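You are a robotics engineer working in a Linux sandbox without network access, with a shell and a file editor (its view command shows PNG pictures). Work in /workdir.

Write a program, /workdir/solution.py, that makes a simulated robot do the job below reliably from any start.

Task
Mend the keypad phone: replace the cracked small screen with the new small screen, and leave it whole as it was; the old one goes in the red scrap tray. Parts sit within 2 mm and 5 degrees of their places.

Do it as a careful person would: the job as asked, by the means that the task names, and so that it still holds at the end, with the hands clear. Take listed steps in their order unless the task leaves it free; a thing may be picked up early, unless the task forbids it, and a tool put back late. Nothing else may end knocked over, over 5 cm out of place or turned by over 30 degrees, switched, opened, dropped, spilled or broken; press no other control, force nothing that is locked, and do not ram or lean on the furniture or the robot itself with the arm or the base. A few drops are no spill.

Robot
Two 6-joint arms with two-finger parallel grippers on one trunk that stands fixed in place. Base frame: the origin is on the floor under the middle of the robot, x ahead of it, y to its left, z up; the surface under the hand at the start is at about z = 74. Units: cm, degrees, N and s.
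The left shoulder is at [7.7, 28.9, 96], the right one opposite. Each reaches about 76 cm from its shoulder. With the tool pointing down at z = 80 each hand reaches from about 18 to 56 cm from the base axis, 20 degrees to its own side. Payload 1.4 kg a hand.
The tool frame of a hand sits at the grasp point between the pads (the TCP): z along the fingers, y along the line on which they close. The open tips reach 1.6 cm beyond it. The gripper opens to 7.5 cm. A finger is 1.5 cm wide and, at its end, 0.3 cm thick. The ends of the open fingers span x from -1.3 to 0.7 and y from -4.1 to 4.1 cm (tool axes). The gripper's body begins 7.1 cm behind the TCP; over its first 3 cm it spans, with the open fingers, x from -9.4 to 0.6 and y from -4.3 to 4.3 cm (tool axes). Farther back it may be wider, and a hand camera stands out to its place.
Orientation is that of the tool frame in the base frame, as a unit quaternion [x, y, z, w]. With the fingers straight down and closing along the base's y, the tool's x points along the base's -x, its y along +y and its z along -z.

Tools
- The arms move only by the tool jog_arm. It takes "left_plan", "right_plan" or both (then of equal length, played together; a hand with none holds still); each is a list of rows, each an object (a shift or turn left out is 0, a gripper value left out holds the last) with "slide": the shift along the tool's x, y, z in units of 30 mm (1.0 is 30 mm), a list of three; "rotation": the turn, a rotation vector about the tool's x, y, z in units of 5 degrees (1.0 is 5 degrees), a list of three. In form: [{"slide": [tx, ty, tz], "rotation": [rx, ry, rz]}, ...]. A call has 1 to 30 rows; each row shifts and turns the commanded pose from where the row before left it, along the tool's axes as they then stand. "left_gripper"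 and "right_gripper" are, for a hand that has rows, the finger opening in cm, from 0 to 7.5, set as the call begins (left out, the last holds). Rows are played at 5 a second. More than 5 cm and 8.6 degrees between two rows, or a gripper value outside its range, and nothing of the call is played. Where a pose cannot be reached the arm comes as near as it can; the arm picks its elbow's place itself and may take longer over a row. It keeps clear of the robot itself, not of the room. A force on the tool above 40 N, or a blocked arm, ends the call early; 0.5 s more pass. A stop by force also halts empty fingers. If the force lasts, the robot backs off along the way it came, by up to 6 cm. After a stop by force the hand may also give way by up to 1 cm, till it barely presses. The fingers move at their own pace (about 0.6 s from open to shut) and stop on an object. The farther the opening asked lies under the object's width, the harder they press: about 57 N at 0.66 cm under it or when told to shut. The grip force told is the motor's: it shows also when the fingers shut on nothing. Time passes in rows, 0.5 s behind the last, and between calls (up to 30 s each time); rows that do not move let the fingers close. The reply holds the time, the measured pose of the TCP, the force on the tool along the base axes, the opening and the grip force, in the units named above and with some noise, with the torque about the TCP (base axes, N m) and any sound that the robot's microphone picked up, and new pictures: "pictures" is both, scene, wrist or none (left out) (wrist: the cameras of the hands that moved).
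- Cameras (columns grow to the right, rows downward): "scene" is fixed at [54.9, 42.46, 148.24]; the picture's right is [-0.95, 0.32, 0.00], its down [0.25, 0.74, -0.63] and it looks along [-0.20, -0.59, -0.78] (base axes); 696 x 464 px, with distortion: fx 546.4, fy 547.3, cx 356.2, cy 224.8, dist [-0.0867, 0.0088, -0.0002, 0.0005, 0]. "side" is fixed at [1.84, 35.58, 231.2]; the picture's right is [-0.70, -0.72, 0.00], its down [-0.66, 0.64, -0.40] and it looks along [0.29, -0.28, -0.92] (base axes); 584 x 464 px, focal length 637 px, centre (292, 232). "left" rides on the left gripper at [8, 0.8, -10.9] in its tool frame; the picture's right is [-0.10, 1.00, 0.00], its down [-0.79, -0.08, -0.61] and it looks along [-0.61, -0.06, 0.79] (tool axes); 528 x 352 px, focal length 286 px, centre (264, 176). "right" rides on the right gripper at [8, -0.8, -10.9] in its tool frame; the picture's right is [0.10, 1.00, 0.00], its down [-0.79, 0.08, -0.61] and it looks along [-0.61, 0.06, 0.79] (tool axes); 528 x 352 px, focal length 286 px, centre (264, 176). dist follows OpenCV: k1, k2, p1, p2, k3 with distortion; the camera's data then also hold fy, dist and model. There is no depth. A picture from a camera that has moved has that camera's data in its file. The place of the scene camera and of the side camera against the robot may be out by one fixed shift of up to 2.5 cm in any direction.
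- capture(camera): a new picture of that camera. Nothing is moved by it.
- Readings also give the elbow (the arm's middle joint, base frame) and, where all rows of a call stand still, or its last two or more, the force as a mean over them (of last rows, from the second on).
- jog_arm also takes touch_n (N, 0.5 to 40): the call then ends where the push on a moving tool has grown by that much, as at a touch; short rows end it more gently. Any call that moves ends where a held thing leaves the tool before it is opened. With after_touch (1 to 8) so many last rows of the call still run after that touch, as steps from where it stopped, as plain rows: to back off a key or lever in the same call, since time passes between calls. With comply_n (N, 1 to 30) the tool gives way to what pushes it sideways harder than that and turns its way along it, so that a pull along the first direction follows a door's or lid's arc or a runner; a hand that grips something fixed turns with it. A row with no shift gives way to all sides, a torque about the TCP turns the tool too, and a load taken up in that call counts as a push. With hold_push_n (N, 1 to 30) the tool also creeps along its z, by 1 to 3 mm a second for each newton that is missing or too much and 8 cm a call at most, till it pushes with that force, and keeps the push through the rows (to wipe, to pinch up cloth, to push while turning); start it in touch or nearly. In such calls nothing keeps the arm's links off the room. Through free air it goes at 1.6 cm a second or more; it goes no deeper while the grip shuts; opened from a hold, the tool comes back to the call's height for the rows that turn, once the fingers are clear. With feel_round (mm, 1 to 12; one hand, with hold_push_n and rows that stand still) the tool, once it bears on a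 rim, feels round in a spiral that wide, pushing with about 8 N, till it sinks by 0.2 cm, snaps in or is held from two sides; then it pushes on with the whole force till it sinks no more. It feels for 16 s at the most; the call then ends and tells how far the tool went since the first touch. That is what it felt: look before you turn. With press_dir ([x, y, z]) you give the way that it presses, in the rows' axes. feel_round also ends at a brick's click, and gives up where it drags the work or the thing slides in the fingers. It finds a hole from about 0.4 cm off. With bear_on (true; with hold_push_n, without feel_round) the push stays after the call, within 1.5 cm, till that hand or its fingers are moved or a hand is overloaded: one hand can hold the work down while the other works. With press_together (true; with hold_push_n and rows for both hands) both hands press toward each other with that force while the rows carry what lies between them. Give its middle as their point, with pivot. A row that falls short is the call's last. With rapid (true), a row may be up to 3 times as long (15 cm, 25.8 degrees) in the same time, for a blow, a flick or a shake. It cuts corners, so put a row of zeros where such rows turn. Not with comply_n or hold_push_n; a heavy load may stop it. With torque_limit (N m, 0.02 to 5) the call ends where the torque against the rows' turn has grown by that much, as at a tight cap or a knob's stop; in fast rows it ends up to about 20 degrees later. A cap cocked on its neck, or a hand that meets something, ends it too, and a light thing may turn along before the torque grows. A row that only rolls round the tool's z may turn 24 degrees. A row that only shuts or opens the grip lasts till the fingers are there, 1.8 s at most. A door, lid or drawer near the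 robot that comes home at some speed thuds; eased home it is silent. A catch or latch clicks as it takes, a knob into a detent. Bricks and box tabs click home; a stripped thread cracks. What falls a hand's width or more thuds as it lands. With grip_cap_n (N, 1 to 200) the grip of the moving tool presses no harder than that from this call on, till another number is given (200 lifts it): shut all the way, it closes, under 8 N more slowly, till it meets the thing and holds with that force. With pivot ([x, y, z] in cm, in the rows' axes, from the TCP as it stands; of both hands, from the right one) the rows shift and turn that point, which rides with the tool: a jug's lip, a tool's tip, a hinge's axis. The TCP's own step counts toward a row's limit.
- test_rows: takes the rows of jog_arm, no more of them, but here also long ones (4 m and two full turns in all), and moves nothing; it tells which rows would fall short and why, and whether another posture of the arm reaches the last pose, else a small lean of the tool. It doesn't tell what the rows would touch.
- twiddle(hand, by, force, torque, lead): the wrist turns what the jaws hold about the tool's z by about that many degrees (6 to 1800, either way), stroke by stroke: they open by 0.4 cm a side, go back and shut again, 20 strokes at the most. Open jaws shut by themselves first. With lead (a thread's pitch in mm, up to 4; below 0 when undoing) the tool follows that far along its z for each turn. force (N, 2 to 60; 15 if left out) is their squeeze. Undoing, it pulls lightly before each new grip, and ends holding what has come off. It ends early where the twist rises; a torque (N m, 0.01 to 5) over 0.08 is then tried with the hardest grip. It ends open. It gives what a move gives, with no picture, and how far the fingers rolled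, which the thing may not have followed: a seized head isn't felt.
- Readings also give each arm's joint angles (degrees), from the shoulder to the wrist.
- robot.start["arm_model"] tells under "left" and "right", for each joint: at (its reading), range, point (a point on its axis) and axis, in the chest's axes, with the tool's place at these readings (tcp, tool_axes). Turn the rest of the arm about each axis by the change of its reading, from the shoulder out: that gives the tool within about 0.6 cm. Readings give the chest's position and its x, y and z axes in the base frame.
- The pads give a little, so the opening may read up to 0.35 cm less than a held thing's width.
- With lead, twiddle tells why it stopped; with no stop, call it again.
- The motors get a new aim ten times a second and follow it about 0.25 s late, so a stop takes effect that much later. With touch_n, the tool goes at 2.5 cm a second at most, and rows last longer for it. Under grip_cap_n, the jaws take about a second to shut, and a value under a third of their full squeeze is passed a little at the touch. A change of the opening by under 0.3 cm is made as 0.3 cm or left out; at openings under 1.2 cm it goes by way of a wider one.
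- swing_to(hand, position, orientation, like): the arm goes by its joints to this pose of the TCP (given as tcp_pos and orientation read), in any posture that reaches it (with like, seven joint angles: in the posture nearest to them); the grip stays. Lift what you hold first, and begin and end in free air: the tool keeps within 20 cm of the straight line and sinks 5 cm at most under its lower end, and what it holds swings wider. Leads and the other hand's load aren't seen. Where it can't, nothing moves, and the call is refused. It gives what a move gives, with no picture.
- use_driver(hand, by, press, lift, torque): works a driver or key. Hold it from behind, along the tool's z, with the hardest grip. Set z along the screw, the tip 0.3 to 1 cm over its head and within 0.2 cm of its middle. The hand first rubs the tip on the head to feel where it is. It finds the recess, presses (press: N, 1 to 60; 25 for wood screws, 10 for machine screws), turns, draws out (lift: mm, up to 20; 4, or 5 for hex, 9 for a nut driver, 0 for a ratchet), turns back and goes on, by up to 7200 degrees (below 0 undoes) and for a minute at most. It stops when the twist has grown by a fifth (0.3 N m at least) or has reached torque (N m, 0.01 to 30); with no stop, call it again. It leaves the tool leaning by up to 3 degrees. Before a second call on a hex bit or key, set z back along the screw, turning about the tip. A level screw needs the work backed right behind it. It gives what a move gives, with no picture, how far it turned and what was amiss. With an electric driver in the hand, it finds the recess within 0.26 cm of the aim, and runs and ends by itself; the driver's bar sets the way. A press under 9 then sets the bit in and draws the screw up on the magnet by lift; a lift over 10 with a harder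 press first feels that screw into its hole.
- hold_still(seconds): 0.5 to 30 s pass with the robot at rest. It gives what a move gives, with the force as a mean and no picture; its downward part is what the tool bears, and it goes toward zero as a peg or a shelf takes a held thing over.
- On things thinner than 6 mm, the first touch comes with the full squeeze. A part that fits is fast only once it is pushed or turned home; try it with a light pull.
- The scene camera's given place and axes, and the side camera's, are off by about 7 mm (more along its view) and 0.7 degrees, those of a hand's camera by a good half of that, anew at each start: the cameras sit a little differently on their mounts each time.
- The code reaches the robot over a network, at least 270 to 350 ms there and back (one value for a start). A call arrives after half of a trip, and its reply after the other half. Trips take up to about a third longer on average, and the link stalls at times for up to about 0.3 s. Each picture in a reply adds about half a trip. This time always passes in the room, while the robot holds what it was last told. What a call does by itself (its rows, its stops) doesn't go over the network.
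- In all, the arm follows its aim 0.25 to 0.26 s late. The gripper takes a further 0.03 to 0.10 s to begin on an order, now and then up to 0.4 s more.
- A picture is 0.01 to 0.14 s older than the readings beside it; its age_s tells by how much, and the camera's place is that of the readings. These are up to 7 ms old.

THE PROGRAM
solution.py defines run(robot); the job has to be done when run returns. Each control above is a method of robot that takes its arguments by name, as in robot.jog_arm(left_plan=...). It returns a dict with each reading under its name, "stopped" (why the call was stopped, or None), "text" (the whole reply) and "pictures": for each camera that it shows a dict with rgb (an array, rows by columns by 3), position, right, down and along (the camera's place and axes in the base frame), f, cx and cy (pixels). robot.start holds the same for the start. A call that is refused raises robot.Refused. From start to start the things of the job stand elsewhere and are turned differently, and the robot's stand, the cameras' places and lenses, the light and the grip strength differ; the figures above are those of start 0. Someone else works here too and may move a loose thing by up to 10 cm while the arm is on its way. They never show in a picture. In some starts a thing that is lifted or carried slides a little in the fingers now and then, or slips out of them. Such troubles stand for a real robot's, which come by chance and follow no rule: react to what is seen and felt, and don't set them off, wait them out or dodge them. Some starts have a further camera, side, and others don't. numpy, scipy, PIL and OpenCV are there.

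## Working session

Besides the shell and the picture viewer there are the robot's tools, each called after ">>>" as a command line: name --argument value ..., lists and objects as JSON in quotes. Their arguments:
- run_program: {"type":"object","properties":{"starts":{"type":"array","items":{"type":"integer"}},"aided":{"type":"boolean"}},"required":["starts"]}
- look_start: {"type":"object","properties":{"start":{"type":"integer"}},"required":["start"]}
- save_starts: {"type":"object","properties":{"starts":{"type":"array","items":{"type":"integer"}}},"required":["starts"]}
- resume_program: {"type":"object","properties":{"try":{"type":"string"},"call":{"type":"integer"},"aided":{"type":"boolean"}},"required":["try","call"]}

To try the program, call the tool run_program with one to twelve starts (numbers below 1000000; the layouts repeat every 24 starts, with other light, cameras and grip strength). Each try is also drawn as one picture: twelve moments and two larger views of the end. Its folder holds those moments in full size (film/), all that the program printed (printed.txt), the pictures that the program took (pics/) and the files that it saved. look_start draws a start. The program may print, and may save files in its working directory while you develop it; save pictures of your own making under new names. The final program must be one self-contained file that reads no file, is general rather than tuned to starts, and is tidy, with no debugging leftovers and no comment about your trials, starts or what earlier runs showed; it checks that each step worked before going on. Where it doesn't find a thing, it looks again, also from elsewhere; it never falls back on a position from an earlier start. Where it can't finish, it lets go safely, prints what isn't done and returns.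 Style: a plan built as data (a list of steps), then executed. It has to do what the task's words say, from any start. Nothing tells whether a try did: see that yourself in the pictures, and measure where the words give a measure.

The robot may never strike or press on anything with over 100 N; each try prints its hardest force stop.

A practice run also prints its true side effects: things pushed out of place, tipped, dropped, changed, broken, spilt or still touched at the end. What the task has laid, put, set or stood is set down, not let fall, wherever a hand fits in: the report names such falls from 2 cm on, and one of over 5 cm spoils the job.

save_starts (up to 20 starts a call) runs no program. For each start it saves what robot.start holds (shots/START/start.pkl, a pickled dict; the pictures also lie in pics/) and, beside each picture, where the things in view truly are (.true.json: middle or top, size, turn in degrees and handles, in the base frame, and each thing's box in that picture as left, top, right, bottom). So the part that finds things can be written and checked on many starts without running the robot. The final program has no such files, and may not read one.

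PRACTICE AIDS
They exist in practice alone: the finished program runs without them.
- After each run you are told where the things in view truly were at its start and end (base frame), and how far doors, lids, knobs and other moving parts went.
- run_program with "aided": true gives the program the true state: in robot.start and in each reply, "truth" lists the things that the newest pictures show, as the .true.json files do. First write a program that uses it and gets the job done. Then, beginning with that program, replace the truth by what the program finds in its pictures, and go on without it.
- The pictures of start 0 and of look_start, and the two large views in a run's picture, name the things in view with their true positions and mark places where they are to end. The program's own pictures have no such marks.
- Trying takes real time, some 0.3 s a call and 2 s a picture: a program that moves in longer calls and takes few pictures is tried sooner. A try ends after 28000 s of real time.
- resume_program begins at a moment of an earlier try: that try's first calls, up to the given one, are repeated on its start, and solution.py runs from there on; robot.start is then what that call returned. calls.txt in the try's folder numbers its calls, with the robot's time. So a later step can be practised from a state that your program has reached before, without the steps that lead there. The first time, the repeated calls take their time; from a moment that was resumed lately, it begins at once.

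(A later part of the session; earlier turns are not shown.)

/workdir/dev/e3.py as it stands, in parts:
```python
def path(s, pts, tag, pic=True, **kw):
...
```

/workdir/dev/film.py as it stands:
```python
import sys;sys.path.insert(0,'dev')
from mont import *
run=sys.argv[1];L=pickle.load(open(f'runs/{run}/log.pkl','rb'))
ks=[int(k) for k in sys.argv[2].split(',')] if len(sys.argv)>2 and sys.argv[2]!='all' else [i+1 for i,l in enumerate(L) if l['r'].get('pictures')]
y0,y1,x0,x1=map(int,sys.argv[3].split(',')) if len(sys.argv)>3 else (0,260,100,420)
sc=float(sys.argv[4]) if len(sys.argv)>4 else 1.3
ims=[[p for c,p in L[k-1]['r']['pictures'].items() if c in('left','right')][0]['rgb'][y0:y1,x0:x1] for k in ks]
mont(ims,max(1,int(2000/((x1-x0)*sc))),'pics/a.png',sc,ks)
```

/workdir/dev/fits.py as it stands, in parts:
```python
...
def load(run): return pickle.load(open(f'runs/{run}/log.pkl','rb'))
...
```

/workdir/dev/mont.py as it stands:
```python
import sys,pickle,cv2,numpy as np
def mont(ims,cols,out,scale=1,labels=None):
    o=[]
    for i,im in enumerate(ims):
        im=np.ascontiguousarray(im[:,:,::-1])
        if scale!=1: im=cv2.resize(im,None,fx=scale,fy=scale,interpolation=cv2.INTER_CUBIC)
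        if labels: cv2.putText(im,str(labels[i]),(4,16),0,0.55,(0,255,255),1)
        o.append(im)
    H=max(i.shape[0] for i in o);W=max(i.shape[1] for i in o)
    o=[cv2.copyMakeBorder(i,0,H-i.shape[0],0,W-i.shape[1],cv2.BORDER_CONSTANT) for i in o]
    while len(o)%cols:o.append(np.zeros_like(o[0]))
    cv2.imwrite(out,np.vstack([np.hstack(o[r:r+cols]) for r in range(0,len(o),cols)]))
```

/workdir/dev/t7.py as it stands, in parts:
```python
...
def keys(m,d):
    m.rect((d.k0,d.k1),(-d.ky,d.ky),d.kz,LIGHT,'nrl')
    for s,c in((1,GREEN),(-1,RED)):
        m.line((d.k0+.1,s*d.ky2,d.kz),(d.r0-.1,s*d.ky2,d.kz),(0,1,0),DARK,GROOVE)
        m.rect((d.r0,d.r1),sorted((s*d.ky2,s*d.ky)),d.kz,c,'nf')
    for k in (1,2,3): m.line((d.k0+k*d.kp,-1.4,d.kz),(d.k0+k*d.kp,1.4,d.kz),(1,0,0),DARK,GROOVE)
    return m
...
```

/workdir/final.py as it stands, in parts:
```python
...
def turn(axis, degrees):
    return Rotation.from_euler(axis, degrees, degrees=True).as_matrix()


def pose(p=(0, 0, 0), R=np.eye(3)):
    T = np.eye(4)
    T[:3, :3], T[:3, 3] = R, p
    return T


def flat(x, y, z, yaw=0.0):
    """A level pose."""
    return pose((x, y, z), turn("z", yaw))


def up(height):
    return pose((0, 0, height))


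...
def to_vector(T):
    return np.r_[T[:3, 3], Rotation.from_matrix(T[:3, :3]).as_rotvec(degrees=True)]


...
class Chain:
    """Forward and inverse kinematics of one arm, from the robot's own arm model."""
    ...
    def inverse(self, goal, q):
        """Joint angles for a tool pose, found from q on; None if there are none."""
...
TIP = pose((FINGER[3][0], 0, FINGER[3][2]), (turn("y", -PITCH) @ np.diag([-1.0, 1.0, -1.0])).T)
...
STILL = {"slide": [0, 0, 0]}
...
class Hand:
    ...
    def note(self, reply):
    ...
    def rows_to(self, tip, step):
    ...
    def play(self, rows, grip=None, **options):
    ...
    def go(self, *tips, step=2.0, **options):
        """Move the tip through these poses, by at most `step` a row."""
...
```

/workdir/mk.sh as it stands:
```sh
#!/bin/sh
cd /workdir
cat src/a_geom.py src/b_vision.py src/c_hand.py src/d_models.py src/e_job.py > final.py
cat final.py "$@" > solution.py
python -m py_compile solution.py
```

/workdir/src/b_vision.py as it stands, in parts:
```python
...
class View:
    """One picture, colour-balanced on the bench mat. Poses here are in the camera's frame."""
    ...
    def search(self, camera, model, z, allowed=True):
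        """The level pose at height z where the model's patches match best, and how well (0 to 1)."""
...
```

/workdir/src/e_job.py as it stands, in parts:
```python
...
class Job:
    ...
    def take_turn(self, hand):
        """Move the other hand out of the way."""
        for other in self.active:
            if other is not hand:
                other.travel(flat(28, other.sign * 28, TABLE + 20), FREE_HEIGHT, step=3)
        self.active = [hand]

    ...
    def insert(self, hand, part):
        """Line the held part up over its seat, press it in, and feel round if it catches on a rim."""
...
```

```bash
cd /workdir && cut -c1-190 runs/011_start0/trace.txt | grep -v "^  " | head -190
```

```text
#0 calibrate left 0.92
#0 calibrate right 0.96
#0 == find phone right
#3 spot right phone [53.25 -4.75 74.    0.  ]
#5 spot right phone [52.25 -4.5  74.    0.  ]
#5 see phone 0.92  at [51.3  -4.85 74.09 -0.04 -0.01 -1.09] 
#5 == find scrap tray right
#7 spot right scrap tray [ 52.25 -26.5   74.   -24.  ]
#9 spot right scrap tray [ 52.5  -26.25  74.   -24.  ]
#9 see scrap tray 1.00  at [ 52.27 -26.26  74.01   0.04   0.03 -25.34] true [51.7, -27.1, 74.5] -24.0 0
#9 == find new screen left
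#12 spot left new screen [ 46.5  14.5  74.  -30. ]
#14 spot left new screen [ 46.   14.5  75.2 -30. ]
#14 see new screen 1.00 tip [-0.98  0.11  5.61 -0.68 -0.41  7.26] at [ 46.08  14.47  75.16   0.66   0.19 -28.35] true [45.9, 14.4, 75.3] -29.0 0
#14 see new screen 1.00 tip [-0.98  0.08  5.61 -0.45 -0.41  7.3 ] at [ 46.09  14.45  75.17   0.     0.   -28.34] true [45.9, 14.4, 75.3] -29.0 0
#14 == find phone right
#17 spot right phone [51.75 -4.5  74.    0.  ]
#19 spot right phone [51.75 -4.5  74.    0.  ]
#19 see phone 0.90  at [51.45 -4.76 74.   -0.01 -0.01 -0.86] 
#21 free [ 32.75 -11.75]
#21 == pick right cover
#23 see phone 1.00  at [51.42 -4.88 74.   -0.01 -0.02 -0.81] 
#23 see cover 1.00 tip [-0.03 -0.05  3.53 -0.19  0.15  0.1 ] seat [ 0.   -0.   -0.   -0.02 -0.01  0.  ] true [51.0, -6.0, 77.0] 0.0 0
#25 see phone 1.00  
#25 see cover 1.00 tip [-0.11 -0.09  1.11 -0.32  0.34  0.01] seat [ 0.   -0.   -0.   -0.01  0.02 -0.01] true [51.0, -6.0, 77.0] 0.0 0
#27 see phone 0.99  
#27 see cover 1.00 tip [ 0.01 -0.03  0.06 -0.3   0.28 -0.01] seat [ 0.    0.   -0.   -0.03  0.02 -0.  ] true [51.0, -6.0, 77.0] 0.0 0
#29    TEXT ['heard: pop']
#30 held cover 1.00 [-0.02  0.01  0.03  0.15 -0.23  0.24] w 4.69 true [51.0, -6.0, 78.6] 0.0 0
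#30 == set_down right cover 
#32 held cover 1.00 [-0.02  0.    0.03  0.14 -0.21  0.23] w 4.69 true [32.3, -12.6, 76.2] 1.0 0
#33    TEXT ["stopped in row 12 (right hand): the force on the tool changed by as much as was asked; the commanded pose now lies on the row's line, as far along as "]
#34 held cover 0.99 [-0.    0.    0.03  0.12 -0.36  0.23] w 4.69 true [32.5, -12.5, 74.5] 1.0 0
#37 see cover 1.00 tip [-0.19 -0.15  3.32 -0.21  0.47 -0.2 ] at [ 32.86 -11.65  73.99  -0.    -0.    -0.13] true [32.5, -12.5, 74.5] 1.0 0
#39 free [31.25 -4.75]
#39 == pick right carrier
#41 see phone 0.89  at [51.46 -4.97 74.   -0.01 -0.01 -0.92] 
#41 see carrier 0.83 tip [-0.05  0.05  3.52  0.27 -0.17  0.14] seat [ 0.   -0.   -0.01 -0.   -0.01  0.02] true [51.0, -6.0, 76.9] 0.0 0
#43 see phone 0.85  
#43 see carrier 0.81 tip [-0.05 -0.01  1.32  0.12  0.21  0.02] seat [ 0.01  0.   -0.01  0.02 -0.07  0.02] true [51.0, -6.0, 76.9] 0.0 0
#45 see phone 0.84  
#45 see carrier 0.73 tip [ 0.13 -0.15 -0.15  0.08 -0.1  -0.21] seat [ 0.01  0.   -0.    0.04 -0.07 -0.  ] true [51.0, -6.0, 76.9] 0.0 0
#47 see phone 0.86  
#47 see carrier 0.76 tip [ 0.29 -0.07  0.01  0.15 -0.31 -0.24] seat [ 0.01  0.   -0.01  0.03 -0.05  0.01] true [51.0, -6.0, 76.9] 0.0 0
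#50 held carrier 0.90 [-0.3  -0.01 -0.   -0.08  0.5   0.34] w 3.99 true [50.8, -6.2, 77.9] 0.0 1
#50 == set_down right carrier 
#51    TEXT ["right hand out of reach, approached as far as the arm can: row 14 (row 14: the arm would meet the robot's body; short by 1.1 cm and 0.0 degrees)"]
#52 held carrier 0.85 [-0.31 -0.01  0.02  0.07  0.41  0.26] w 3.99 true [30.7, -5.6, 77.0] 1.0 0
#54 held carrier 0.85 [-0.32 -0.01  0.02  0.17  0.4   0.2 ] w 3.99 true [30.7, -5.6, 76.9] 1.0 0
#57 see carrier 0.95 tip [ 0.21 -0.06  9.39 -0.17 -0.28 -0.33] at [31.1  -4.78 73.99  0.    0.    0.08] true [30.7, -5.6, 74.4] 1.0 0
#57 == pick right cracked screen
#59 see phone 0.99  at [51.46 -4.82 74.   -0.01 -0.02 -0.63] 
#59 see cracked screen 0.98 tip [ 0.14 -0.23  7.03  0.15 -0.62 -0.29] seat [-0.    0.   -0.   -0.01 -0.01 -0.04] true [53.6, -6.0, 76.8] 0.0 0
#61 see phone 0.99  
#61 see cracked screen 0.99 tip [ 0.01 -0.01  4.86  0.08 -0.1  -0.09] seat [ 0.   -0.    0.   -0.01 -0.02  0.02] true [53.6, -6.0, 76.8] 0.0 0
#63 see phone 1.00  
#63 see cracked screen 1.00 tip [-0.06 -0.05  1.13  0.07  0.04 -0.18] seat [-0.01 -0.    0.01 -0.   -0.06  0.09] true [53.6, -6.0, 76.8] 0.0 0
#65 see phone 1.00  
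#65 see cracked screen 1.00 tip [-0.04 -0.03  0.37  0.12 -0.04 -0.16] seat [-0.    0.    0.    0.   -0.02  0.08] true [53.6, -6.0, 76.8] 0.0 0
#67 see phone 0.99  
#67 see cracked screen 0.98 tip [-0.12 -0.08  0.08  0.14 -0.   -0.1 ] seat [-0.   -0.    0.   -0.   -0.04  0.02] true [53.6, -6.0, 76.8] 0.0 0
#70 held cracked screen 0.99 [ 0.06  0.01 -0.05 -0.16  0.23 -0.05] w 3.08 true [53.5, -6.0, 77.2] 0.0 1
#72 held cracked screen 0.92 [ 0.07  0.01 -0.05 -0.12 -0.04 -0.07] w 3.08 true [51.6, -27.7, 81.3] 4.0 1
#72 see scrap tray 1.00  at [ 52.16 -26.18  74.     0.04   0.03 -25.06] true [51.7, -27.1, 74.5] -24.0 0
#72 == set_down right cracked screen 
#74 held cracked screen 0.88 [ 0.07  0.   -0.05 -0.09 -0.12 -0.09] w 3.08 true [51.5, -27.5, 79.7] 4.0 1
#76 held cracked screen 1.00 [ 0.08  0.01 -0.07 -0.05  0.1  -0.11] w 3.08 true [51.5, -27.4, 77.4] 4.0 1
#79 see cracked screen 1.00 tip [-0.6   0.02  9.66  0.26  0.14 -0.15] at [ 52.18 -26.46  74.39  -0.     0.     4.  ] true [51.5, -27.3, 74.6] 5.0 0
#82 free [35.75  1.5 ]
#82 == pick left new screen
#84 see new screen 1.00 tip [ 0.12 -0.01  3.23 -0.2  -0.11  0.37] at [ 46.07  14.35  75.17   0.     0.   -28.47] true [45.9, 14.4, 75.3] -29.0 0
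#86 see new screen 1.00 tip [-0.02 -0.02  1.06 -0.31 -0.06  0.26] at [ 46.07  14.35  75.17   0.    -0.   -28.47] true [45.9, 14.4, 75.3] -29.0 0
#88 see new screen 1.00 tip [-0.13  0.04 -0.13 -0.    0.19  0.24] at [ 46.07  14.34  75.17   0.    -0.   -28.46] true [45.9, 14.4, 75.3] -29.0 0
#90 see new screen 1.00 tip [-0.04 -0.02 -0.08  0.    0.09  0.21] at [ 46.08  14.34  75.17   0.    -0.   -28.46] true [45.9, 14.4, 75.3] -29.0 0
#93 held new screen 1.00 [-0.04 -0.02  0.05  0.03 -0.1  -0.12] w 3.11 true [45.9, 14.4, 76.7] -29.0 0
#93 == set_down left new screen 
#95 held new screen 1.00 [-0.04 -0.03  0.04  0.03 -0.09 -0.09] w 3.11 true [35.5, 1.4, 75.5] -1.0 1
#96    TEXT ["stopped in row 8 (left hand): the force on the tool changed by as much as was asked; the commanded pose now lies on the row's line, as far along as th"]
#97 held new screen 1.00 [-0.04 -0.03  0.04  0.03 -0.14 -0.06] w 3.11 true [35.6, 1.4, 74.3] -1.0 0
#100 see new screen 1.00 tip [ 0.16  0.19  3.5   0.06  0.36 -0.22] at [35.76  1.53 74.03 -0.   -0.    0.43] true [35.6, 1.4, 74.3] -1.0 0
#100 == pick right new screen
#103 see new screen 1.00 tip [-0.49 -1.26  7.17 -0.02  0.06  1.82] at [36.1   2.26 74.03 -0.01 -0.01 -1.14] true [35.6, 1.4, 74.3] -1.0 0
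#105 see new screen 1.00 tip [-0.12 -0.51  4.74  0.13  0.29  0.29] at [36.09  2.26 74.03 -0.01 -0.01 -1.14] true [35.6, 1.4, 74.3] -1.0 0
#107 see new screen 1.00 tip [-0.19 -0.08  1.18  0.23  0.14  0.29] at [36.09  2.26 74.03 -0.01 -0.01 -1.15] true [35.6, 1.4, 74.3] -1.0 0
#109 see new screen 1.00 tip [-0.22 -0.07  0.38  0.29  0.16  0.4 ] at [36.09  2.25 74.03 -0.01 -0.01 -1.17] true [35.6, 1.4, 74.3] -1.0 0
#111 see new screen 1.00 tip [-0.24 -0.11  0.15  0.42  0.09  0.4 ] at [36.1   2.24 74.03 -0.01 -0.01 -1.17] true [35.6, 1.4, 74.3] -1.0 0
#113 see new screen 1.00 tip [-0.13 -0.17  0.04  0.16 -0.11  0.02] at [36.1   2.24 74.03 -0.01 -0.02 -1.16] true [35.6, 1.4, 74.3] -1.0 0
#116 held new screen 0.98 [ 0.12  0.02 -0.01 -0.25  0.1  -0.03] w 3.08 true [35.7, 1.3, 75.6] -1.0 0
#116 == insert right new screen
#118 held new screen 0.81 [ 0.12  0.01  0.01 -0.24 -0.57 -0.06] w 3.08 true [53.3, -6.1, 81.5] -1.0 1
#118 see phone 1.00  at [51.49 -5.08 74.   -0.01 -0.02 -0.4 ] new screen [-0.19 -0.12  4.77  0.46 -1.37 -0.44] F [-1.8, -0.3, -0.9] 
#120 held new screen 0.91 [ 0.11  0.01  0.02 -0.24 -1.05 -0.09] w 3.08 true [53.2, -6.3, 81.4] 0.0 1
#120 see phone 1.00  new screen [-0.3  -0.3   4.65  0.23 -0.72  0.15] F [-2.5, -1.7, -0.8] 
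#122 held new screen 0.83 [ 0.11  0.01 -0.01 -0.24 -0.18 -0.11] w 3.08 true [53.5, -6.1, 78.2] 0.0 1
#122 see phone 1.00  new screen [-0.04 -0.12  1.47  0.32  0.74  0.18] F [0.2, -0.3, -0.3] 
#124 held new screen 0.87 [ 0.11  0.01 -0.   -0.23 -0.04 -0.13] w 3.08 true [53.6, -6.2, 77.6] 0.0 1
#124 see phone 1.00  new screen [ 0.05 -0.16  0.84  0.07  0.3   0.11] F [0.0, -0.4, -0.3] 
#126 held new screen 1.00 [ 0.11  0.01 -0.01 -0.25  0.34 -0.12] w 3.08 true [53.4, -6.2, 77.0] 0.0 1
#126 see phone 0.99  new screen [-0.24 -0.17  0.2   0.1   0.59  0.12] F [1.8, 1.8, 1.1] 
#128 held new screen 0.88 [ 0.1   0.01 -0.   -0.25  0.06 -0.13] w 3.08 true [53.8, -5.9, 77.3] 0.0 0
#128 see phone 1.00  new screen [ 0.21  0.06  0.58  0.4  -0.34  0.11] F [-1.3, -0.9, -0.6] 
#130 held new screen 1.00 [ 0.1   0.01 -0.01 -0.26  0.37 -0.12] w 3.08 true [53.4, -6.1, 76.9] 0.0 1
#130 see phone 1.00  new screen [-0.18 -0.1   0.17  0.24  0.45  0.14] F [4.2, 1.2, -0.8] 
#132 held new screen 0.83 [ 0.1   0.01  0.   -0.27  0.13 -0.13] w 3.08 true [53.7, -5.9, 77.3] 0.0 0
#132 see phone 1.00  new screen [ 0.09  0.11  0.51  0.23 -0.36  0.21] F [1.6, 0.4, -1.2] 
#134 held new screen 1.00 [ 0.1   0.01 -0.   -0.26  0.21 -0.14] w 3.08 true [53.6, -5.9, 77.1] 0.0 0
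#134 see phone 1.00  new screen [-0.04  0.06  0.29  0.22 -0.23  0.22] F [-2.2, -0.8, -0.3] 
#136 held new screen 1.00 [ 0.1   0.01 -0.01 -0.28  0.41 -0.13] w 3.08 true [53.6, -6.0, 76.9] 0.0 0
#136 see phone 1.00  new screen [-0.01  0.04  0.09  0.08 -0.08  0.3 ] F [-1.8, -1.5, 4.0] 
#138 held new screen 1.00 [ 0.1   0.01 -0.   -0.29  0.34 -0.12] w 3.08 true [53.6, -6.0, 76.8] 0.0 0
#138 see phone 1.00  new screen [ 0.01  0.03 -0.01  0.2  -0.11  0.13] F [0.6, 0.7, 6.4] 
#140 held new screen 1.00 [ 0.1   0.01 -0.   -0.3   0.35 -0.11] w 3.08 true [53.6, -6.0, 76.8] 0.0 0
#140 see phone 1.00  new screen [-0.    0.02  0.01  0.18 -0.04  0.13] F [-2.1, -1.3, -0.3] 
#143 see phone 1.00  
#143 see new screen 1.00 tip [-0.28 -0.13  7.04  0.93 -0.33  0.3 ] seat [ 0.04  0.02 -0.    0.07 -0.06  0.02] true [53.6, -6.0, 76.8] 0.0 0
#143 == pick right carrier
#145 see carrier 0.95 tip [-0.15 -0.52  7.17  0.12 -0.26 -0.54] at [31.16 -4.61 73.99  0.01  0.01  0.57] true [30.7, -5.6, 74.4] 1.0 0
#147 see carrier 0.93 tip [ 0.03 -0.33  4.77  0.04 -0.38 -0.26] at [31.16 -4.61 73.99  0.01  0.01  0.58] true [30.7, -5.6, 74.4] 1.0 0
#148    TEXT ["right hand out of reach, approached as far as the arm can: row 5 (row 5: the arm would meet the robot's body; short by 0.4 cm and 0.0 degrees)"]
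#149 see carrier 0.99 tip [-0.06 -0.4   2.8  -0.3  -0.2  -0.14] at [31.16 -4.61 73.99  0.01  0.01  0.56] true [30.7, -5.6, 74.4] 1.0 0
#150    TEXT ["right hand out of reach, approached as far as the arm can: row 1 (row 1: the arm would meet the robot's body; short by 0.4 cm and 0.0 degrees)"]
#151 see carrier 1.00 tip [-0.07 -0.42  2.69 -0.27 -0.2  -0.1 ] at [31.14 -4.61 73.99  0.01  0.    0.6 ] true [30.7, -5.6, 74.4] 1.0 0
#152    TEXT ["right hand out of reach, approached as far as the arm can: row 1 (row 1: the arm would meet the robot's body; short by 0.6 cm and 0.0 degrees)"]
#153 see carrier 1.00 tip [-0.07 -0.41  2.69 -0.31 -0.18 -0.11] at [31.14 -4.61 73.99  0.01  0.    0.61] true [30.7, -5.6, 74.4] 1.0 0
#154    TEXT ["right hand out of reach, approached as far as the arm can: row 1 (row 1: the arm would meet the robot's body; short by 0.4 cm and 0.0 degrees)"]
#155 see carrier 1.00 tip [-0.08 -0.4   2.69 -0.34 -0.17 -0.12] at [31.14 -4.62 73.99  0.01  0.    0.61] true [30.7, -5.6, 74.4] 1.0 0
#157    TEXT ["right hand out of reach, approached as far as the arm can: row 1 (row 1: the arm would meet the robot's body; short by 0.4 cm and 0.0 degrees)"]
#158 Traceback (most recent call last):
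<run_path>.Trouble: the carrier is not in the fingers as it should be
```

```bash
cd /workdir && python - <<'EOF'
import pickle
L=pickle.load(open('runs/011_start0/log.pkl','rb'))
for k in (51,53,148):
    l=L[k-1];print(k,l['call'],len(l['kw'].get('right_plan',[])),{a:b for a,b in l['kw'].items() if 'plan' not in a},'stopped',l['r']['stopped']);print('\n'.join(t for t in l['r']['text'].split('\n') if not t.startswith(('left_','chest'))));print(list(l['r'].keys()) if k==53 else '')
EOF
tail -22 runs/011_start23/trace.txt | cut -c1-200 | grep -v "^  "
```

```text
51 jog_arm 14 {} stopped None
clock: 90.7
right_tcp_pos: [30.13, -4.4, 79.2]
right_orientation: [0.007, 0.978, 0.013, 0.206]
right_force: [0.3, -1.1, 0.4]
right_torque: [-0.04, 0.05, 0.0]
right_width: 3.99
right_grasp_force: 27.5
right_joint angles: [49.5, 23.0, 0.0, 123.3, 16.7, 107.0, 47.7]
right_elbow: [13.98, -20.6, 120.29]
right hand out of reach, approached as far as the arm can: row 14 (row 14: the arm would meet the robot's body; short by 1.1 cm and 0.0 degrees)
right joints allow a turn about the tool's z of: [70.0, -170.0]

53 jog_arm 19 {'touch_n': 4} stopped None
clock: 96.0
right_tcp_pos: [30.1, -4.44, 79.13]
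right_orientation: [0.006, 0.979, 0.013, 0.205]
right_force: [-0.1, 0.0, 0.6]
right_torque: [-0.01, 0.03, 0.0]
right_width: 3.99
right_grasp_force: 26.9
right_joint angles: [49.5, 23.1, 0.0, 123.4, 16.7, 107.0, 47.8]
right_elbow: [13.98, -20.6, 120.29]
right joints allow a turn about the tool's z of: [70.0, -170.0]
['stopped', 'text', 'clock', 'left_tcp_pos', 'left_orientation', 'left_force', 'left_torque', 'left_width', 'left_grasp_force', 'left_joint angles', 'left_elbow', 'right_tcp_pos', 'right_orientation', 'right_force', 'right_torque', 'right_width', 'right_grasp_force', 'right_joint angles', 'right_elbow', "right joints allow a turn about the tool's z of", 'chest position', 'chest axes', 'truth', 'pictures']
148 jog_arm 8 {} stopped None
clock: 239.3
right_tcp_pos: [29.7, -4.75, 79.36]
right_orientation: [0.004, 0.979, 0.015, 0.205]
right_force: [-1.1, 0.1, 0.1]
right_torque: [-0.01, 0.02, 0.01]
right_width: 5.28
right_grasp_force: 0.1
right_joint angles: [49.6, 21.6, 0.0, 124.9, 16.2, 106.7, 47.5]
right_elbow: [13.58, -21.09, 120.51]
right hand out of reach, approached as far as the arm can: row 5 (row 5: the arm would meet the robot's body; short by 0.4 cm and 0.0 degrees)
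right joints allow a turn about the tool's z of: [70.0, -170.0]

#46 Traceback (most recent call last):
<run_path>.Trouble: the left hand was stopped: stopped in row 4 (left hand): the held thing left the tool; the commanded pose is now the measured one
```

```bash
cd /workdir && grep -v "^  " runs/011_start23/trace.txt | cut -c1-250 | tail -24; python dev/film.py 011_start23 all 0,300,130,400 1.2
```

```text
#22 see cover 0.79 tip [-0.07 -0.31  3.58  0.02  0.01 -0.56] seat [ 0.   -0.   -0.01 -0.01  0.1   0.  ] true [51.0, 4.0, 77.0] 0.0 0
#24 see phone 0.89  
#24 see cover 0.79 tip [-0.1  -0.04  1.29 -0.02  0.11 -0.09] seat [ 0.01 -0.   -0.01 -0.02  0.01 -0.  ] true [51.0, 4.0, 77.0] 0.0 0
#26 see phone 0.94  
#26 see cover 0.91 tip [-0.01  0.01  0.08 -0.02  0.1   0.02] seat [-0.01  0.    0.   -0.02  0.04  0.01] true [51.0, 4.0, 77.0] 0.0 0
#28    TEXT ['heard: pop']
#29 held cover 0.88 [-0.06 -0.01  0.01  0.1  -0.32 -0.01] w 4.69 true [51.0, 4.1, 78.5] 0.0 0
#29 == set_down left cover 
#31 held cover 0.99 [-0.04 -0.01  0.01  0.05 -0.18 -0.03] w 4.69 true [32.2, 12.0, 76.3] 1.0 0
#32    TEXT ["stopped in row 10 (left hand): the force on the tool changed by as much as was asked; the commanded pose now lies on the row's line, as far along as t"]
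#33 held cover 1.00 [-0.   -0.   -0.    0.01 -0.23 -0.04] w 4.69 true [32.1, 12.0, 74.5] 1.0 0
#36 see cover 1.00 tip [-0.09 -0.02  3.39  0.05  0.07 -0.06] at [32.9  11.71 73.97 -0.    0.   -0.29] true [32.1, 12.0, 74.5] 1.0 0
#38 free [35.5 19. ]
#38 == pick left carrier
#40 see phone 0.83  at [51.55  3.91 74.    0.03 -0.03 -0.38] 
#40 see carrier 0.63 tip [-0.11  0.01  3.45  0.06  0.13 -0.15] seat [ 0.   -0.    0.    0.    0.04  0.02] true [51.0, 4.0, 76.9] 0.0 0
#42 see phone 0.80  
#42 see carrier 0.61 tip [ 0.04 -0.01  1.51 -0.07  0.12 -0.09] seat [-0.01  0.    0.01 -0.01 -0.04  0.05] true [51.0, 4.0, 76.9] 0.0 0
#44 see phone 0.84  
#44 see carrier 0.70 tip [ 0.    0.1  -0.02  0.11 -0.02  0.31] seat [-0.01 -0.    0.01 -0.   -0.07  0.04] true [51.0, 4.0, 76.9] 0.0 0
#46    TEXT ['stopped in row 4 (left hand): the held thing left the tool; the commanded pose is now the measured one']
#46 Traceback (most recent call last):
<run_path>.Trouble: the left hand was stopped: stopped in row 4 (left hand): the held thing left the tool; the commanded pose is now the measured one
```

View /workdir/pics/a.png

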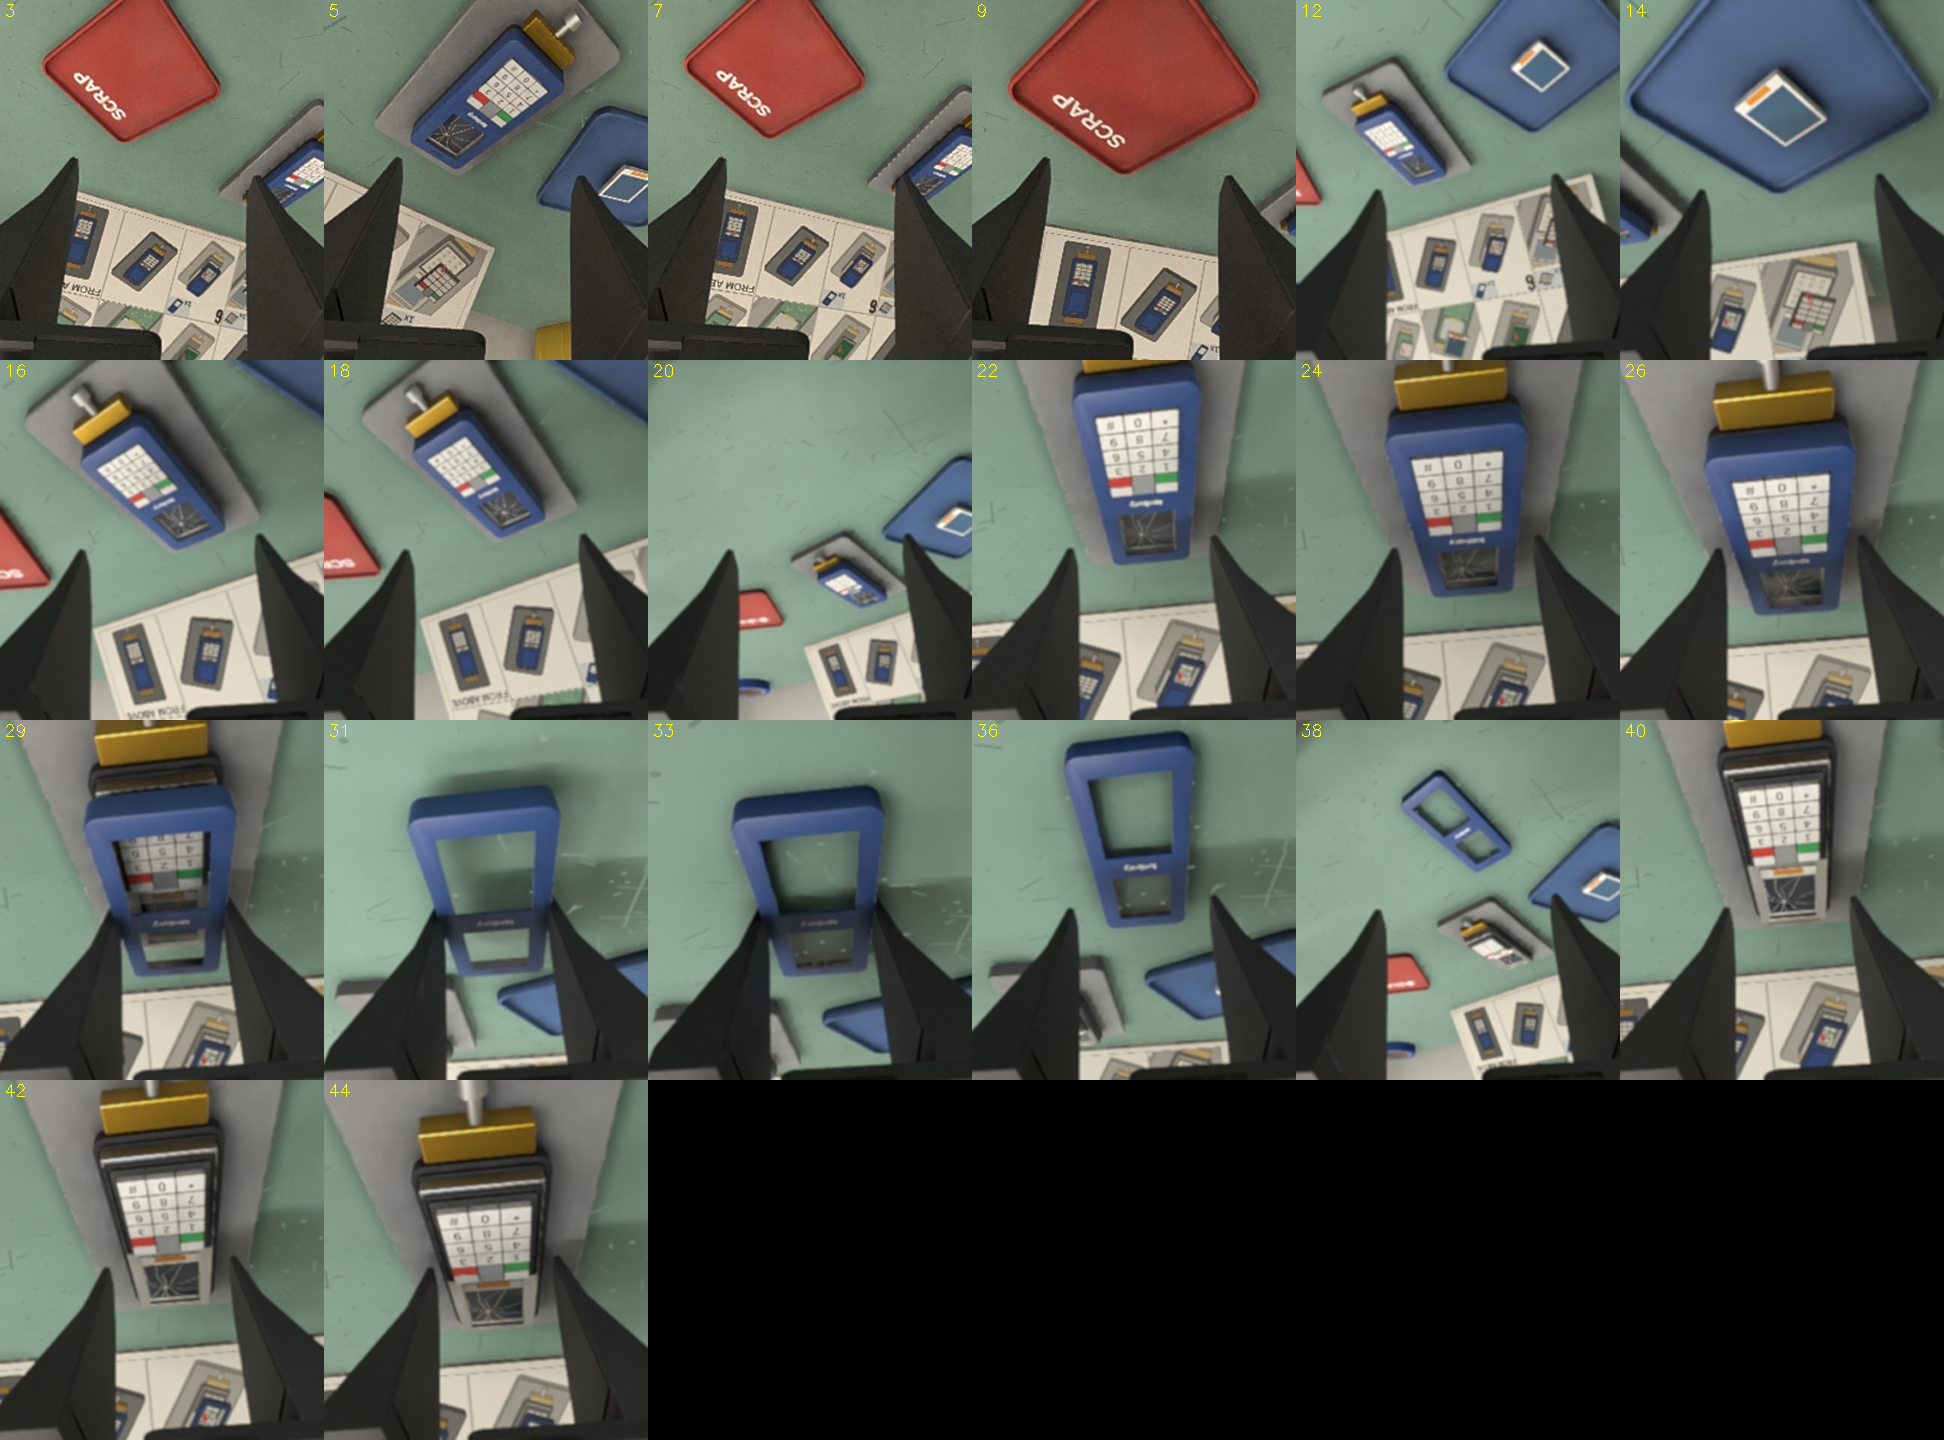

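```bash
cd /workdir && python - <<'EOF'
import pickle
L=pickle.load(open('runs/011_start23/log.pkl','rb'))
for k in range(43,47):
    r=L[k-1]['r'];print(k,L[k-1]['call'],r.get('left_tcp_pos'),r.get('left_force'),r.get('left_width'),r.get('left_grasp_force'))
print(L[31]['r']['stopped'])
L=pickle.load(open('runs/011_start0/log.pkl','rb'))
for k in range(44,51):
    r=L[k-1]['r'];print(k,L[k-1]['call'],r.get('right_tcp_pos'),r.get('right_force'),r.get('right_width'),r.get('right_grasp_force'))
EOF
cat > dev/p_reach.py <<'EOF'

def run(robot):
    job = Job(robot)
    hand = job.hands[1]
    first = True
    for pitch in (0, 20):
      for z in (74.3, 79):
        out = []
        for y in range(-30, 21, 5):
            command = hand.command
            rows = []
            xs = list(range(42, 17, -1))
            for x in xs:
                goal = flat(x, y, z) @ pose(R=turn('y', pitch)) @ inv(TIP)
                v = to_vector(inv(command) @ goal)
                rows.append({'slide': list(v[:3] / 3), 'rotation': list(v[3:] / 5)})
                command = goal
            r = robot.test_rows(right_plan=rows)
            if first or y == 0 and z == 79: print(r); first = False
            import re
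            m = re.search(r'row[s]? (\d+)', r['text'])
            out.append((y, xs[int(m.group(1)) - 1] if m else None))
        print(pitch, z, out)
EOF
./mk.sh dev/p_reach.py
```

```text
43 jog_arm [50.47, 4.0, 78.44] [-0.9, 0.4, 0.3] 5.28 0.0
44 capture None None None None
45 jog_arm [50.5, 3.92, 78.5] [-1.6, 0.4, 1.4] 3.99 30.2
46 jog_arm [50.46, 3.92, 79.64] [-0.3, 0.2, 0.2] 0.0 11.7
stopped in row 10 (left hand): the force on the tool changed by as much as was asked; the commanded pose now lies on the row's line, as far along as the tool got
44 jog_arm [50.58, -5.29, 79.09] [2.0, 1.7, -0.5] 5.21 0.1
45 capture None None None None
46 jog_arm [50.65, -5.15, 79.17] [-1.0, -0.6, 1.3] 5.21 0.0
47 capture None None None None
48 jog_arm [50.67, -5.13, 79.18] [-0.6, -1.1, -0.3] 3.99 26.8
49 jog_arm [50.41, -5.18, 80.14] [-1.9, -1.0, -0.4] 3.99 26.8
50 capture None None None None
```

>>> run_program --starts '[0]'

```text
start 0: the program ran to its end; ended at 17 s after 44 calls; force stops 0; side effects: none; picture: runs/012_start0/film.png
truly, at the start (base frame, cm): new small screen middle [45.9, 14.4, 75.3], turned -119.0 degrees; steel carrier middle [51.0, -6.0, 76.9], turned -90.0 degrees; keypad middle [48.4, -6.0, 77.4], turned -90.0 degrees; keypad phone body middle [51.0, -6.0, 76.3], turned -90.0 degrees; blue phone cover middle [51.0, -6.0, 77.0], turned -90.0 degrees; cracked small screen middle [53.6, -6.0, 76.8], turned -90.0 degrees; red scrap tray top [51.7, -27.1, 74.4], turned -114.0 degrees; blue parts tray middle [45.9, 14.4, 74.5], turned -119.0 degrees; red scrap tray middle [51.7, -27.1, 74.5], turned -114.0 degrees; phone clamp middle [51.0, -6.0, 75.2], turned -90.0 degrees
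truly, at the end (base frame, cm): new small screen middle [45.9, 14.4, 75.3], turned -119.0 degrees; steel carrier middle [51.0, -6.0, 76.9], turned -90.0 degrees; keypad middle [48.4, -6.0, 77.4], turned -90.0 degrees; keypad phone body middle [51.0, -6.0, 76.3], turned -90.0 degrees; blue phone cover middle [51.0, -6.0, 77.0], turned -90.0 degrees; cracked small screen middle [53.6, -6.0, 76.8], turned -90.0 degrees; red scrap tray top [51.7, -27.1, 74.4], turned -114.0 degrees; blue parts tray middle [45.9, 14.4, 74.5], turned -119.0 degrees; red scrap tray middle [51.7, -27.1, 74.5], turned -114.0 degrees; phone clamp middle [51.0, -6.0, 75.2], turned -90.0 degrees
{'stopped': None, 'text': "right hand would fall short: row 13, 14, 15, 16, 17, 18, 19, 20, 21, 22, 23, 24, 25 (row 13: the arm would meet the robot's body; short by 0.4 cm and 0.0 degrees; no clear posture reaches the last pose from here)", 'right hand would fall short': "row 13, 14, 15, 16, 17, 18, 19, 20, 21, 22, 23, 24, 25 (row 13: the arm would meet the robot's body; short by 0.4 cm and 0.0 degrees; no clear posture reaches the last pose from here)", 'pictures': {}}
0 74.3 [(-30, 30), (-25, 30), (-20, 30), (-15, 30), (-10, 30), (-5, 30), (0, 31), (5, 42), (10, 42), (15, 42), (20, 42)]
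{'stopped': None, 'text': 'right hand would fall short: row 6, 7, 8, 9, 10, 11, 12, 13, 14, 15, 16, 17, 18, 19, 20, 21, 22, 23, 24, 25 (row 6: the arm would meet the other arm; short by 0.8 cm and 0.0 degrees; no clear posture reaches the last pose from here; it does with the tool turned by [0.0, 15.0, 0.0] degrees about the base axes)', 'right hand would fall short': 'row 6, 7, 8, 9, 10, 11, 12, 13, 14, 15, 16, 17, 18, 19, 20, 21, 22, 23, 24, 25 (row 6: the arm would meet the other arm; short by 0.8 cm and 0.0 degrees; no clear posture reaches the last pose from here; it does with the tool turned by [0.0, 15.0, 0.0] degrees about the base axes)', 'pictures': {}}
0 79 [(-30, 23), (-25, 23), (-20, 21), (-15, 18), (-10, 18), (-5, 18), (0, 37), (5, 42), (10, 42), (15, 42), (20, 42)]
20 74.3 [(-30, 19), (-25, 19), (-20, 18), (-15, None), (-10, None), (-5, None), (0, None), (5, 42), (10, 42), (15, 42), (20, 42)]
{'stopped': None, 'text': 'right hand would fall short: row 16, 17, 18, 19, 20, 21, 22, 23, 24, 25 (row 16: the arm would meet the other arm; short by 0.9 cm and 0.0 degrees; another posture of the arm reaches the last pose)', 'right hand would fall short': 'row 16, 17, 18, 19, 20, 21, 22, 23, 24, 25 (row 16: the arm would meet the other arm; short by 0.9 cm and 0.0 degrees; another posture of the arm reaches the last pose)', 'pictures': {}}
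20 79 [(-30, 21), (-25, 20), (-20, None), (-15, None), (-10, None), (-5, None), (0, 27), (5, 42), (10, 42), (15, 42), (20, 42)]
```

```bash
cd /workdir && cat > dev/fric.py <<'EOF'
import sys;sys.path.insert(0,'dev')
from fits import *
np.set_printoptions(precision=2,suppress=True,linewidth=200,floatmode='fixed')
run,side,a,b=sys.argv[1],sys.argv[2],int(sys.argv[3]),int(sys.argv[4])
L=load(run);start=pickle.load(open('shots/%d/start.pkl'%(int(run.split('start')[1])%24),'rb'));ch=Chain(start,side)
pc=pr=None
for k,l in enumerate(L,1):
    if side+'_plan' not in l['kw']: continue
    r=l['r'];q0=np.array(r[side+'_joint angles'])[[0,1,3,4,5,6]]
    read=pose(r[side+'_tcp_pos'],Rotation.from_quat(r[side+'_orientation']).as_matrix())
    C=l['st'][side]['command']
    if a<=k: C=C@pose() if len(sys.argv)<6 else pose((0,0,float(sys.argv[5])))@C
    qr=ch.inverse(read,q0);qc=ch.inverse(C,q0)
    if a<k<=b and qc is not None: print(k,len(l['kw'][side+'_plan']),'dcmd',qc-pc,'dact',qr-pr,'res',qr-qc,(read-C)[:3,3])
    pc,pr=qc,qr
EOF
python dev/fric.py 011_start0 right 121 141 3.4; python dev/fric.py 011_start0 right 21 50
```

```text
123 3 dcmd [ 0.20 -0.17  2.01 -2.49  0.39  0.12] dact [ 0.33  0.22  1.09 -1.70  0.54 -0.04] res [-0.26 -1.22  1.62 -0.37 -0.29 -0.59] [-0.24 -0.36  0.30]
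125 2 dcmd [ 0.24  0.16  0.39 -0.67  0.09 -0.07] dact [ 0.17 -0.11  1.57 -1.58  0.01  0.15] res [-0.33 -1.50  2.80 -1.28 -0.36 -0.37] [-0.38 -0.47  0.02]
127 1 dcmd [ 0.09  0.05 -0.30 -0.14  0.15  0.03] dact [-0.00  0.27 -1.16  0.25  0.07 -0.08] res [-0.42 -1.28  1.94 -0.89 -0.45 -0.47] [-0.14 -0.42  0.23]
129 1 dcmd [-0.01  0.13  0.07  0.14 -0.11 -0.03] dact [-0.01 -0.19  1.05 -0.50 -0.06  0.03] res [-0.42 -1.60  2.92 -1.53 -0.40 -0.41] [-0.29 -0.51  0.07]
131 1 dcmd [ 0.05 -0.15  0.03 -0.30  0.19  0.05] dact [ 0.20  0.13 -0.79  0.26  0.27 -0.01] res [-0.28 -1.32  2.10 -0.98 -0.32 -0.47] [-0.22 -0.36  0.19]
133 1 dcmd [-0.07  0.19 -0.14  0.24 -0.16 -0.07] dact [-0.13 -0.06  0.89 -0.57 -0.06 -0.09] res [-0.35 -1.57  3.13 -1.79 -0.23 -0.49] [-0.31 -0.50 -0.03]
135 7 dcmd [-0.10  0.73  0.50 -1.10 -0.00 -0.07] dact [ 0.00  0.27 -0.04 -0.27  0.15 -0.03] res [-0.24 -2.04  2.58 -0.97 -0.07 -0.45] [-0.25 -0.41  0.60]
137 25 dcmd [ 0.02 -0.17  0.34 -0.39  0.13  0.08] dact [-0.05  0.14 -0.06 -0.11 -0.08  0.19] res [-0.32 -1.73  2.19 -0.69 -0.28 -0.34] [-0.24 -0.41  0.50]
139 2 dcmd [-0.00 -0.18 -0.52  0.72 -0.03  0.05] dact [-0.03 -0.04 -0.09  0.12 -0.01 -0.03] res [-0.34 -1.59  2.61 -1.28 -0.27 -0.42] [-0.25 -0.45  0.21]
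141 3 dcmd [ 0.00 -0.00  0.00 -0.00  0.00  0.00] dact [-0.01 -0.11 -0.13 -0.04 -0.24  0.01] res [-0.36 -1.71  2.48 -1.32 -0.51 -0.41] [-0.17 -0.34  0.38]
22 13 dcmd [ -4.03  72.32 -64.11  -5.45  10.32  29.98] dact [ -3.99  72.19 -63.42  -6.07  10.43  29.62] res [-0.12 -0.18  0.32 -0.22  0.19 -0.08] [ 0.05 -0.16  0.02]
24 5 dcmd [-0.12  1.61  2.65 -4.55  0.14  0.04] dact [-0.08  1.94  2.13 -3.82 -0.02  0.07] res [-0.08  0.14 -0.20  0.51  0.03 -0.05] [-0.08 -0.14 -0.07]
26 3 dcmd [-0.02  1.25  0.40 -1.64 -0.04  0.04] dact [ 0.10  1.25  0.22 -1.45  0.04  0.10] res [ 0.05  0.14 -0.38  0.70  0.11  0.01] [-0.10 -0.05  0.01]
28 7 dcmd [ 0.00  0.00 -0.00  0.00  0.00  0.00] dact [-0.07 -0.00  0.11 -0.15 -0.08  0.17] res [-0.03  0.14 -0.27  0.54  0.03  0.18] [-0.08 -0.07 -0.03]
29 5 dcmd [ 0.11 -1.52 -1.43  3.03  0.02  0.09] dact [ 0.04 -1.35 -1.55  2.91  0.01  0.04] res [-0.10  0.31 -0.38  0.42  0.02  0.13] [ 0.01 -0.09 -0.11]
31 13 dcmd [  6.86 -31.45  61.70 -28.82   1.75   6.12] dact [  7.06 -31.99  62.02 -28.57   1.70   6.22] res [ 0.10 -0.23 -0.07  0.68 -0.03  0.23] [-0.16 -0.02  0.09]
33 13 dcmd [ 0.01  4.82  1.13 -5.96  0.00  0.01] dact [-0.08  3.51  0.42 -3.95 -0.03 -0.07] res [ 0.01 -1.54 -0.78  2.69 -0.06  0.15] [-0.01  0.04  0.86]
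35 3 dcmd [ 0.01 -1.54 -0.78  2.69 -0.06  0.15] dact [-0.12 -0.07  0.19 -0.14 -0.02  0.00] res [-0.12 -0.07  0.19 -0.14 -0.02  0.00] [-0.02 -0.09 -0.02]
36 6 dcmd [-0.12 -6.70 -1.89  8.57 -0.02  0.00] dact [ 0.06 -6.58 -1.69  8.26  0.00 -0.06] res [ 0.06  0.05  0.39 -0.44  0.00 -0.06] [-0.11 -0.05 -0.15]
38 9 dcmd [ -2.81 -38.83   2.40  31.99 -11.95 -36.05] dact [ -3.24 -39.21   2.26  32.25 -12.00 -36.07] res [-0.37 -0.33  0.25 -0.18 -0.05 -0.08] [ 0.05 -0.13 -0.00]
40 13 dcmd [ -3.78  71.28 -62.09  -6.44  10.31  29.95] dact [ -3.54  71.20 -61.68  -6.88  10.19  29.86] res [-0.12 -0.41  0.66 -0.63 -0.17 -0.16] [ 0.03 -0.06  0.07]
42 5 dcmd [-0.14  1.85  2.06 -4.00 -0.00 -0.09] dact [-0.05  2.05  1.50 -3.27 -0.04 -0.01] res [-0.02 -0.22  0.09  0.10 -0.21 -0.08] [-0.05  0.01  0.13]
44 3 dcmd [ 0.00  1.14  1.02 -2.32  0.00 -0.10] dact [-0.14  1.19  1.17 -2.79  0.22  0.01] res [-0.17 -0.17  0.24 -0.38  0.01  0.03] [ 0.13 -0.10  0.06]
46 1 dcmd [ 0.04 -0.17 -0.00 -0.01  0.02  0.02] dact [ 0.12  0.15 -0.45  0.23  0.10  0.09] res [-0.09  0.14 -0.20 -0.14  0.08  0.10] [ 0.17 -0.01 -0.01]
48 7 dcmd [-0.00 -0.00 -0.00  0.00 -0.00 -0.00] dact [-0.00 -0.10  0.20 -0.28 -0.03 -0.01] res [-0.09  0.04 -0.00 -0.42  0.05  0.09] [0.19 0.01 0.00]
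49 4 dcmd [ 0.11 -1.15 -0.97  2.26  0.04  0.07] dact [ 0.11 -1.07 -0.45  1.96  0.04  0.03] res [-0.09  0.12  0.52 -0.72  0.06  0.05] [ 0.02 -0.10 -0.30]
```

```bash
cd /workdir && cat > dev/p_settle.py <<'EOF'

def run(robot):
    np.set_printoptions(precision=1, suppress=True, linewidth=220, floatmode='fixed')
    job = Job(robot)
    hand = job.hands[1]
    job.take_turn(hand)
    P = flat(53, -6, 84)
    mount = inv(pose(robot.start['right_tcp_pos'], Rotation.from_quat(robot.start['right_orientation']).as_matrix())) @ View(robot.start['pictures']['right']).stated
    def res(T=None):
        T = hand.read if T is None else T
        return '(%4.1f %4.1f %4.1f)' % tuple(10 * (T - hand.command)[:3, 3])
    out = []
    def line(name, items): out.append(name + ' ' + ' '.join(items))
    hand.go(up(1) @ P); hand.go(P, step=0.3)
    r = [res()]
    for k in range(8): r.append(res(View(robot.capture(camera='right')['pictures']['right']).stated @ inv(mount)))
    line('capture', r)
    r = []
    for k in range(8): hand.play([STILL]); r.append(res())
    line('still1', r)
    r = []
    for k in range(8): hand.note(robot.hold_still(seconds=1)); r.append(res())
    line('hold', r)
    r = []
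    for k in range(8): hand.play([STILL] * 6); r.append(res())
    line('still6', r)
    rng = np.random.default_rng(0)
    for rows, stills in (1, 0), (1, 5), (6, 0), (6, 6):
        r = []
        for k in range(8):
            rr = hand.rows_to(pose(rng.normal(0, 0.08, 3)) @ P, 5)
            rr = [{a: list(np.array(b) / rows) for a, b in rr[0].items()}] * rows
            hand.play(rr + [STILL] * stills); r.append(res())
        line('small %d %d' % (rows, stills), r)
    for step, stills in (0.4, 0), (0.15, 0), (0.15, 5), (0.07, 0):
        r = []
        for k in range(8):
            hand.go(up(0.8) @ P)
            hand.play(hand.rows_to(pose(rng.normal(0, 0.05, 3)) @ P, step) + [STILL] * stills); r.append(res())
        line('descend %.2f %d' % (step, stills), r)
    open('out.txt', 'w').write('\n'.join(out) + '\n')
EOF
./mk.sh dev/p_settle.py
```

```text
(no output)
```

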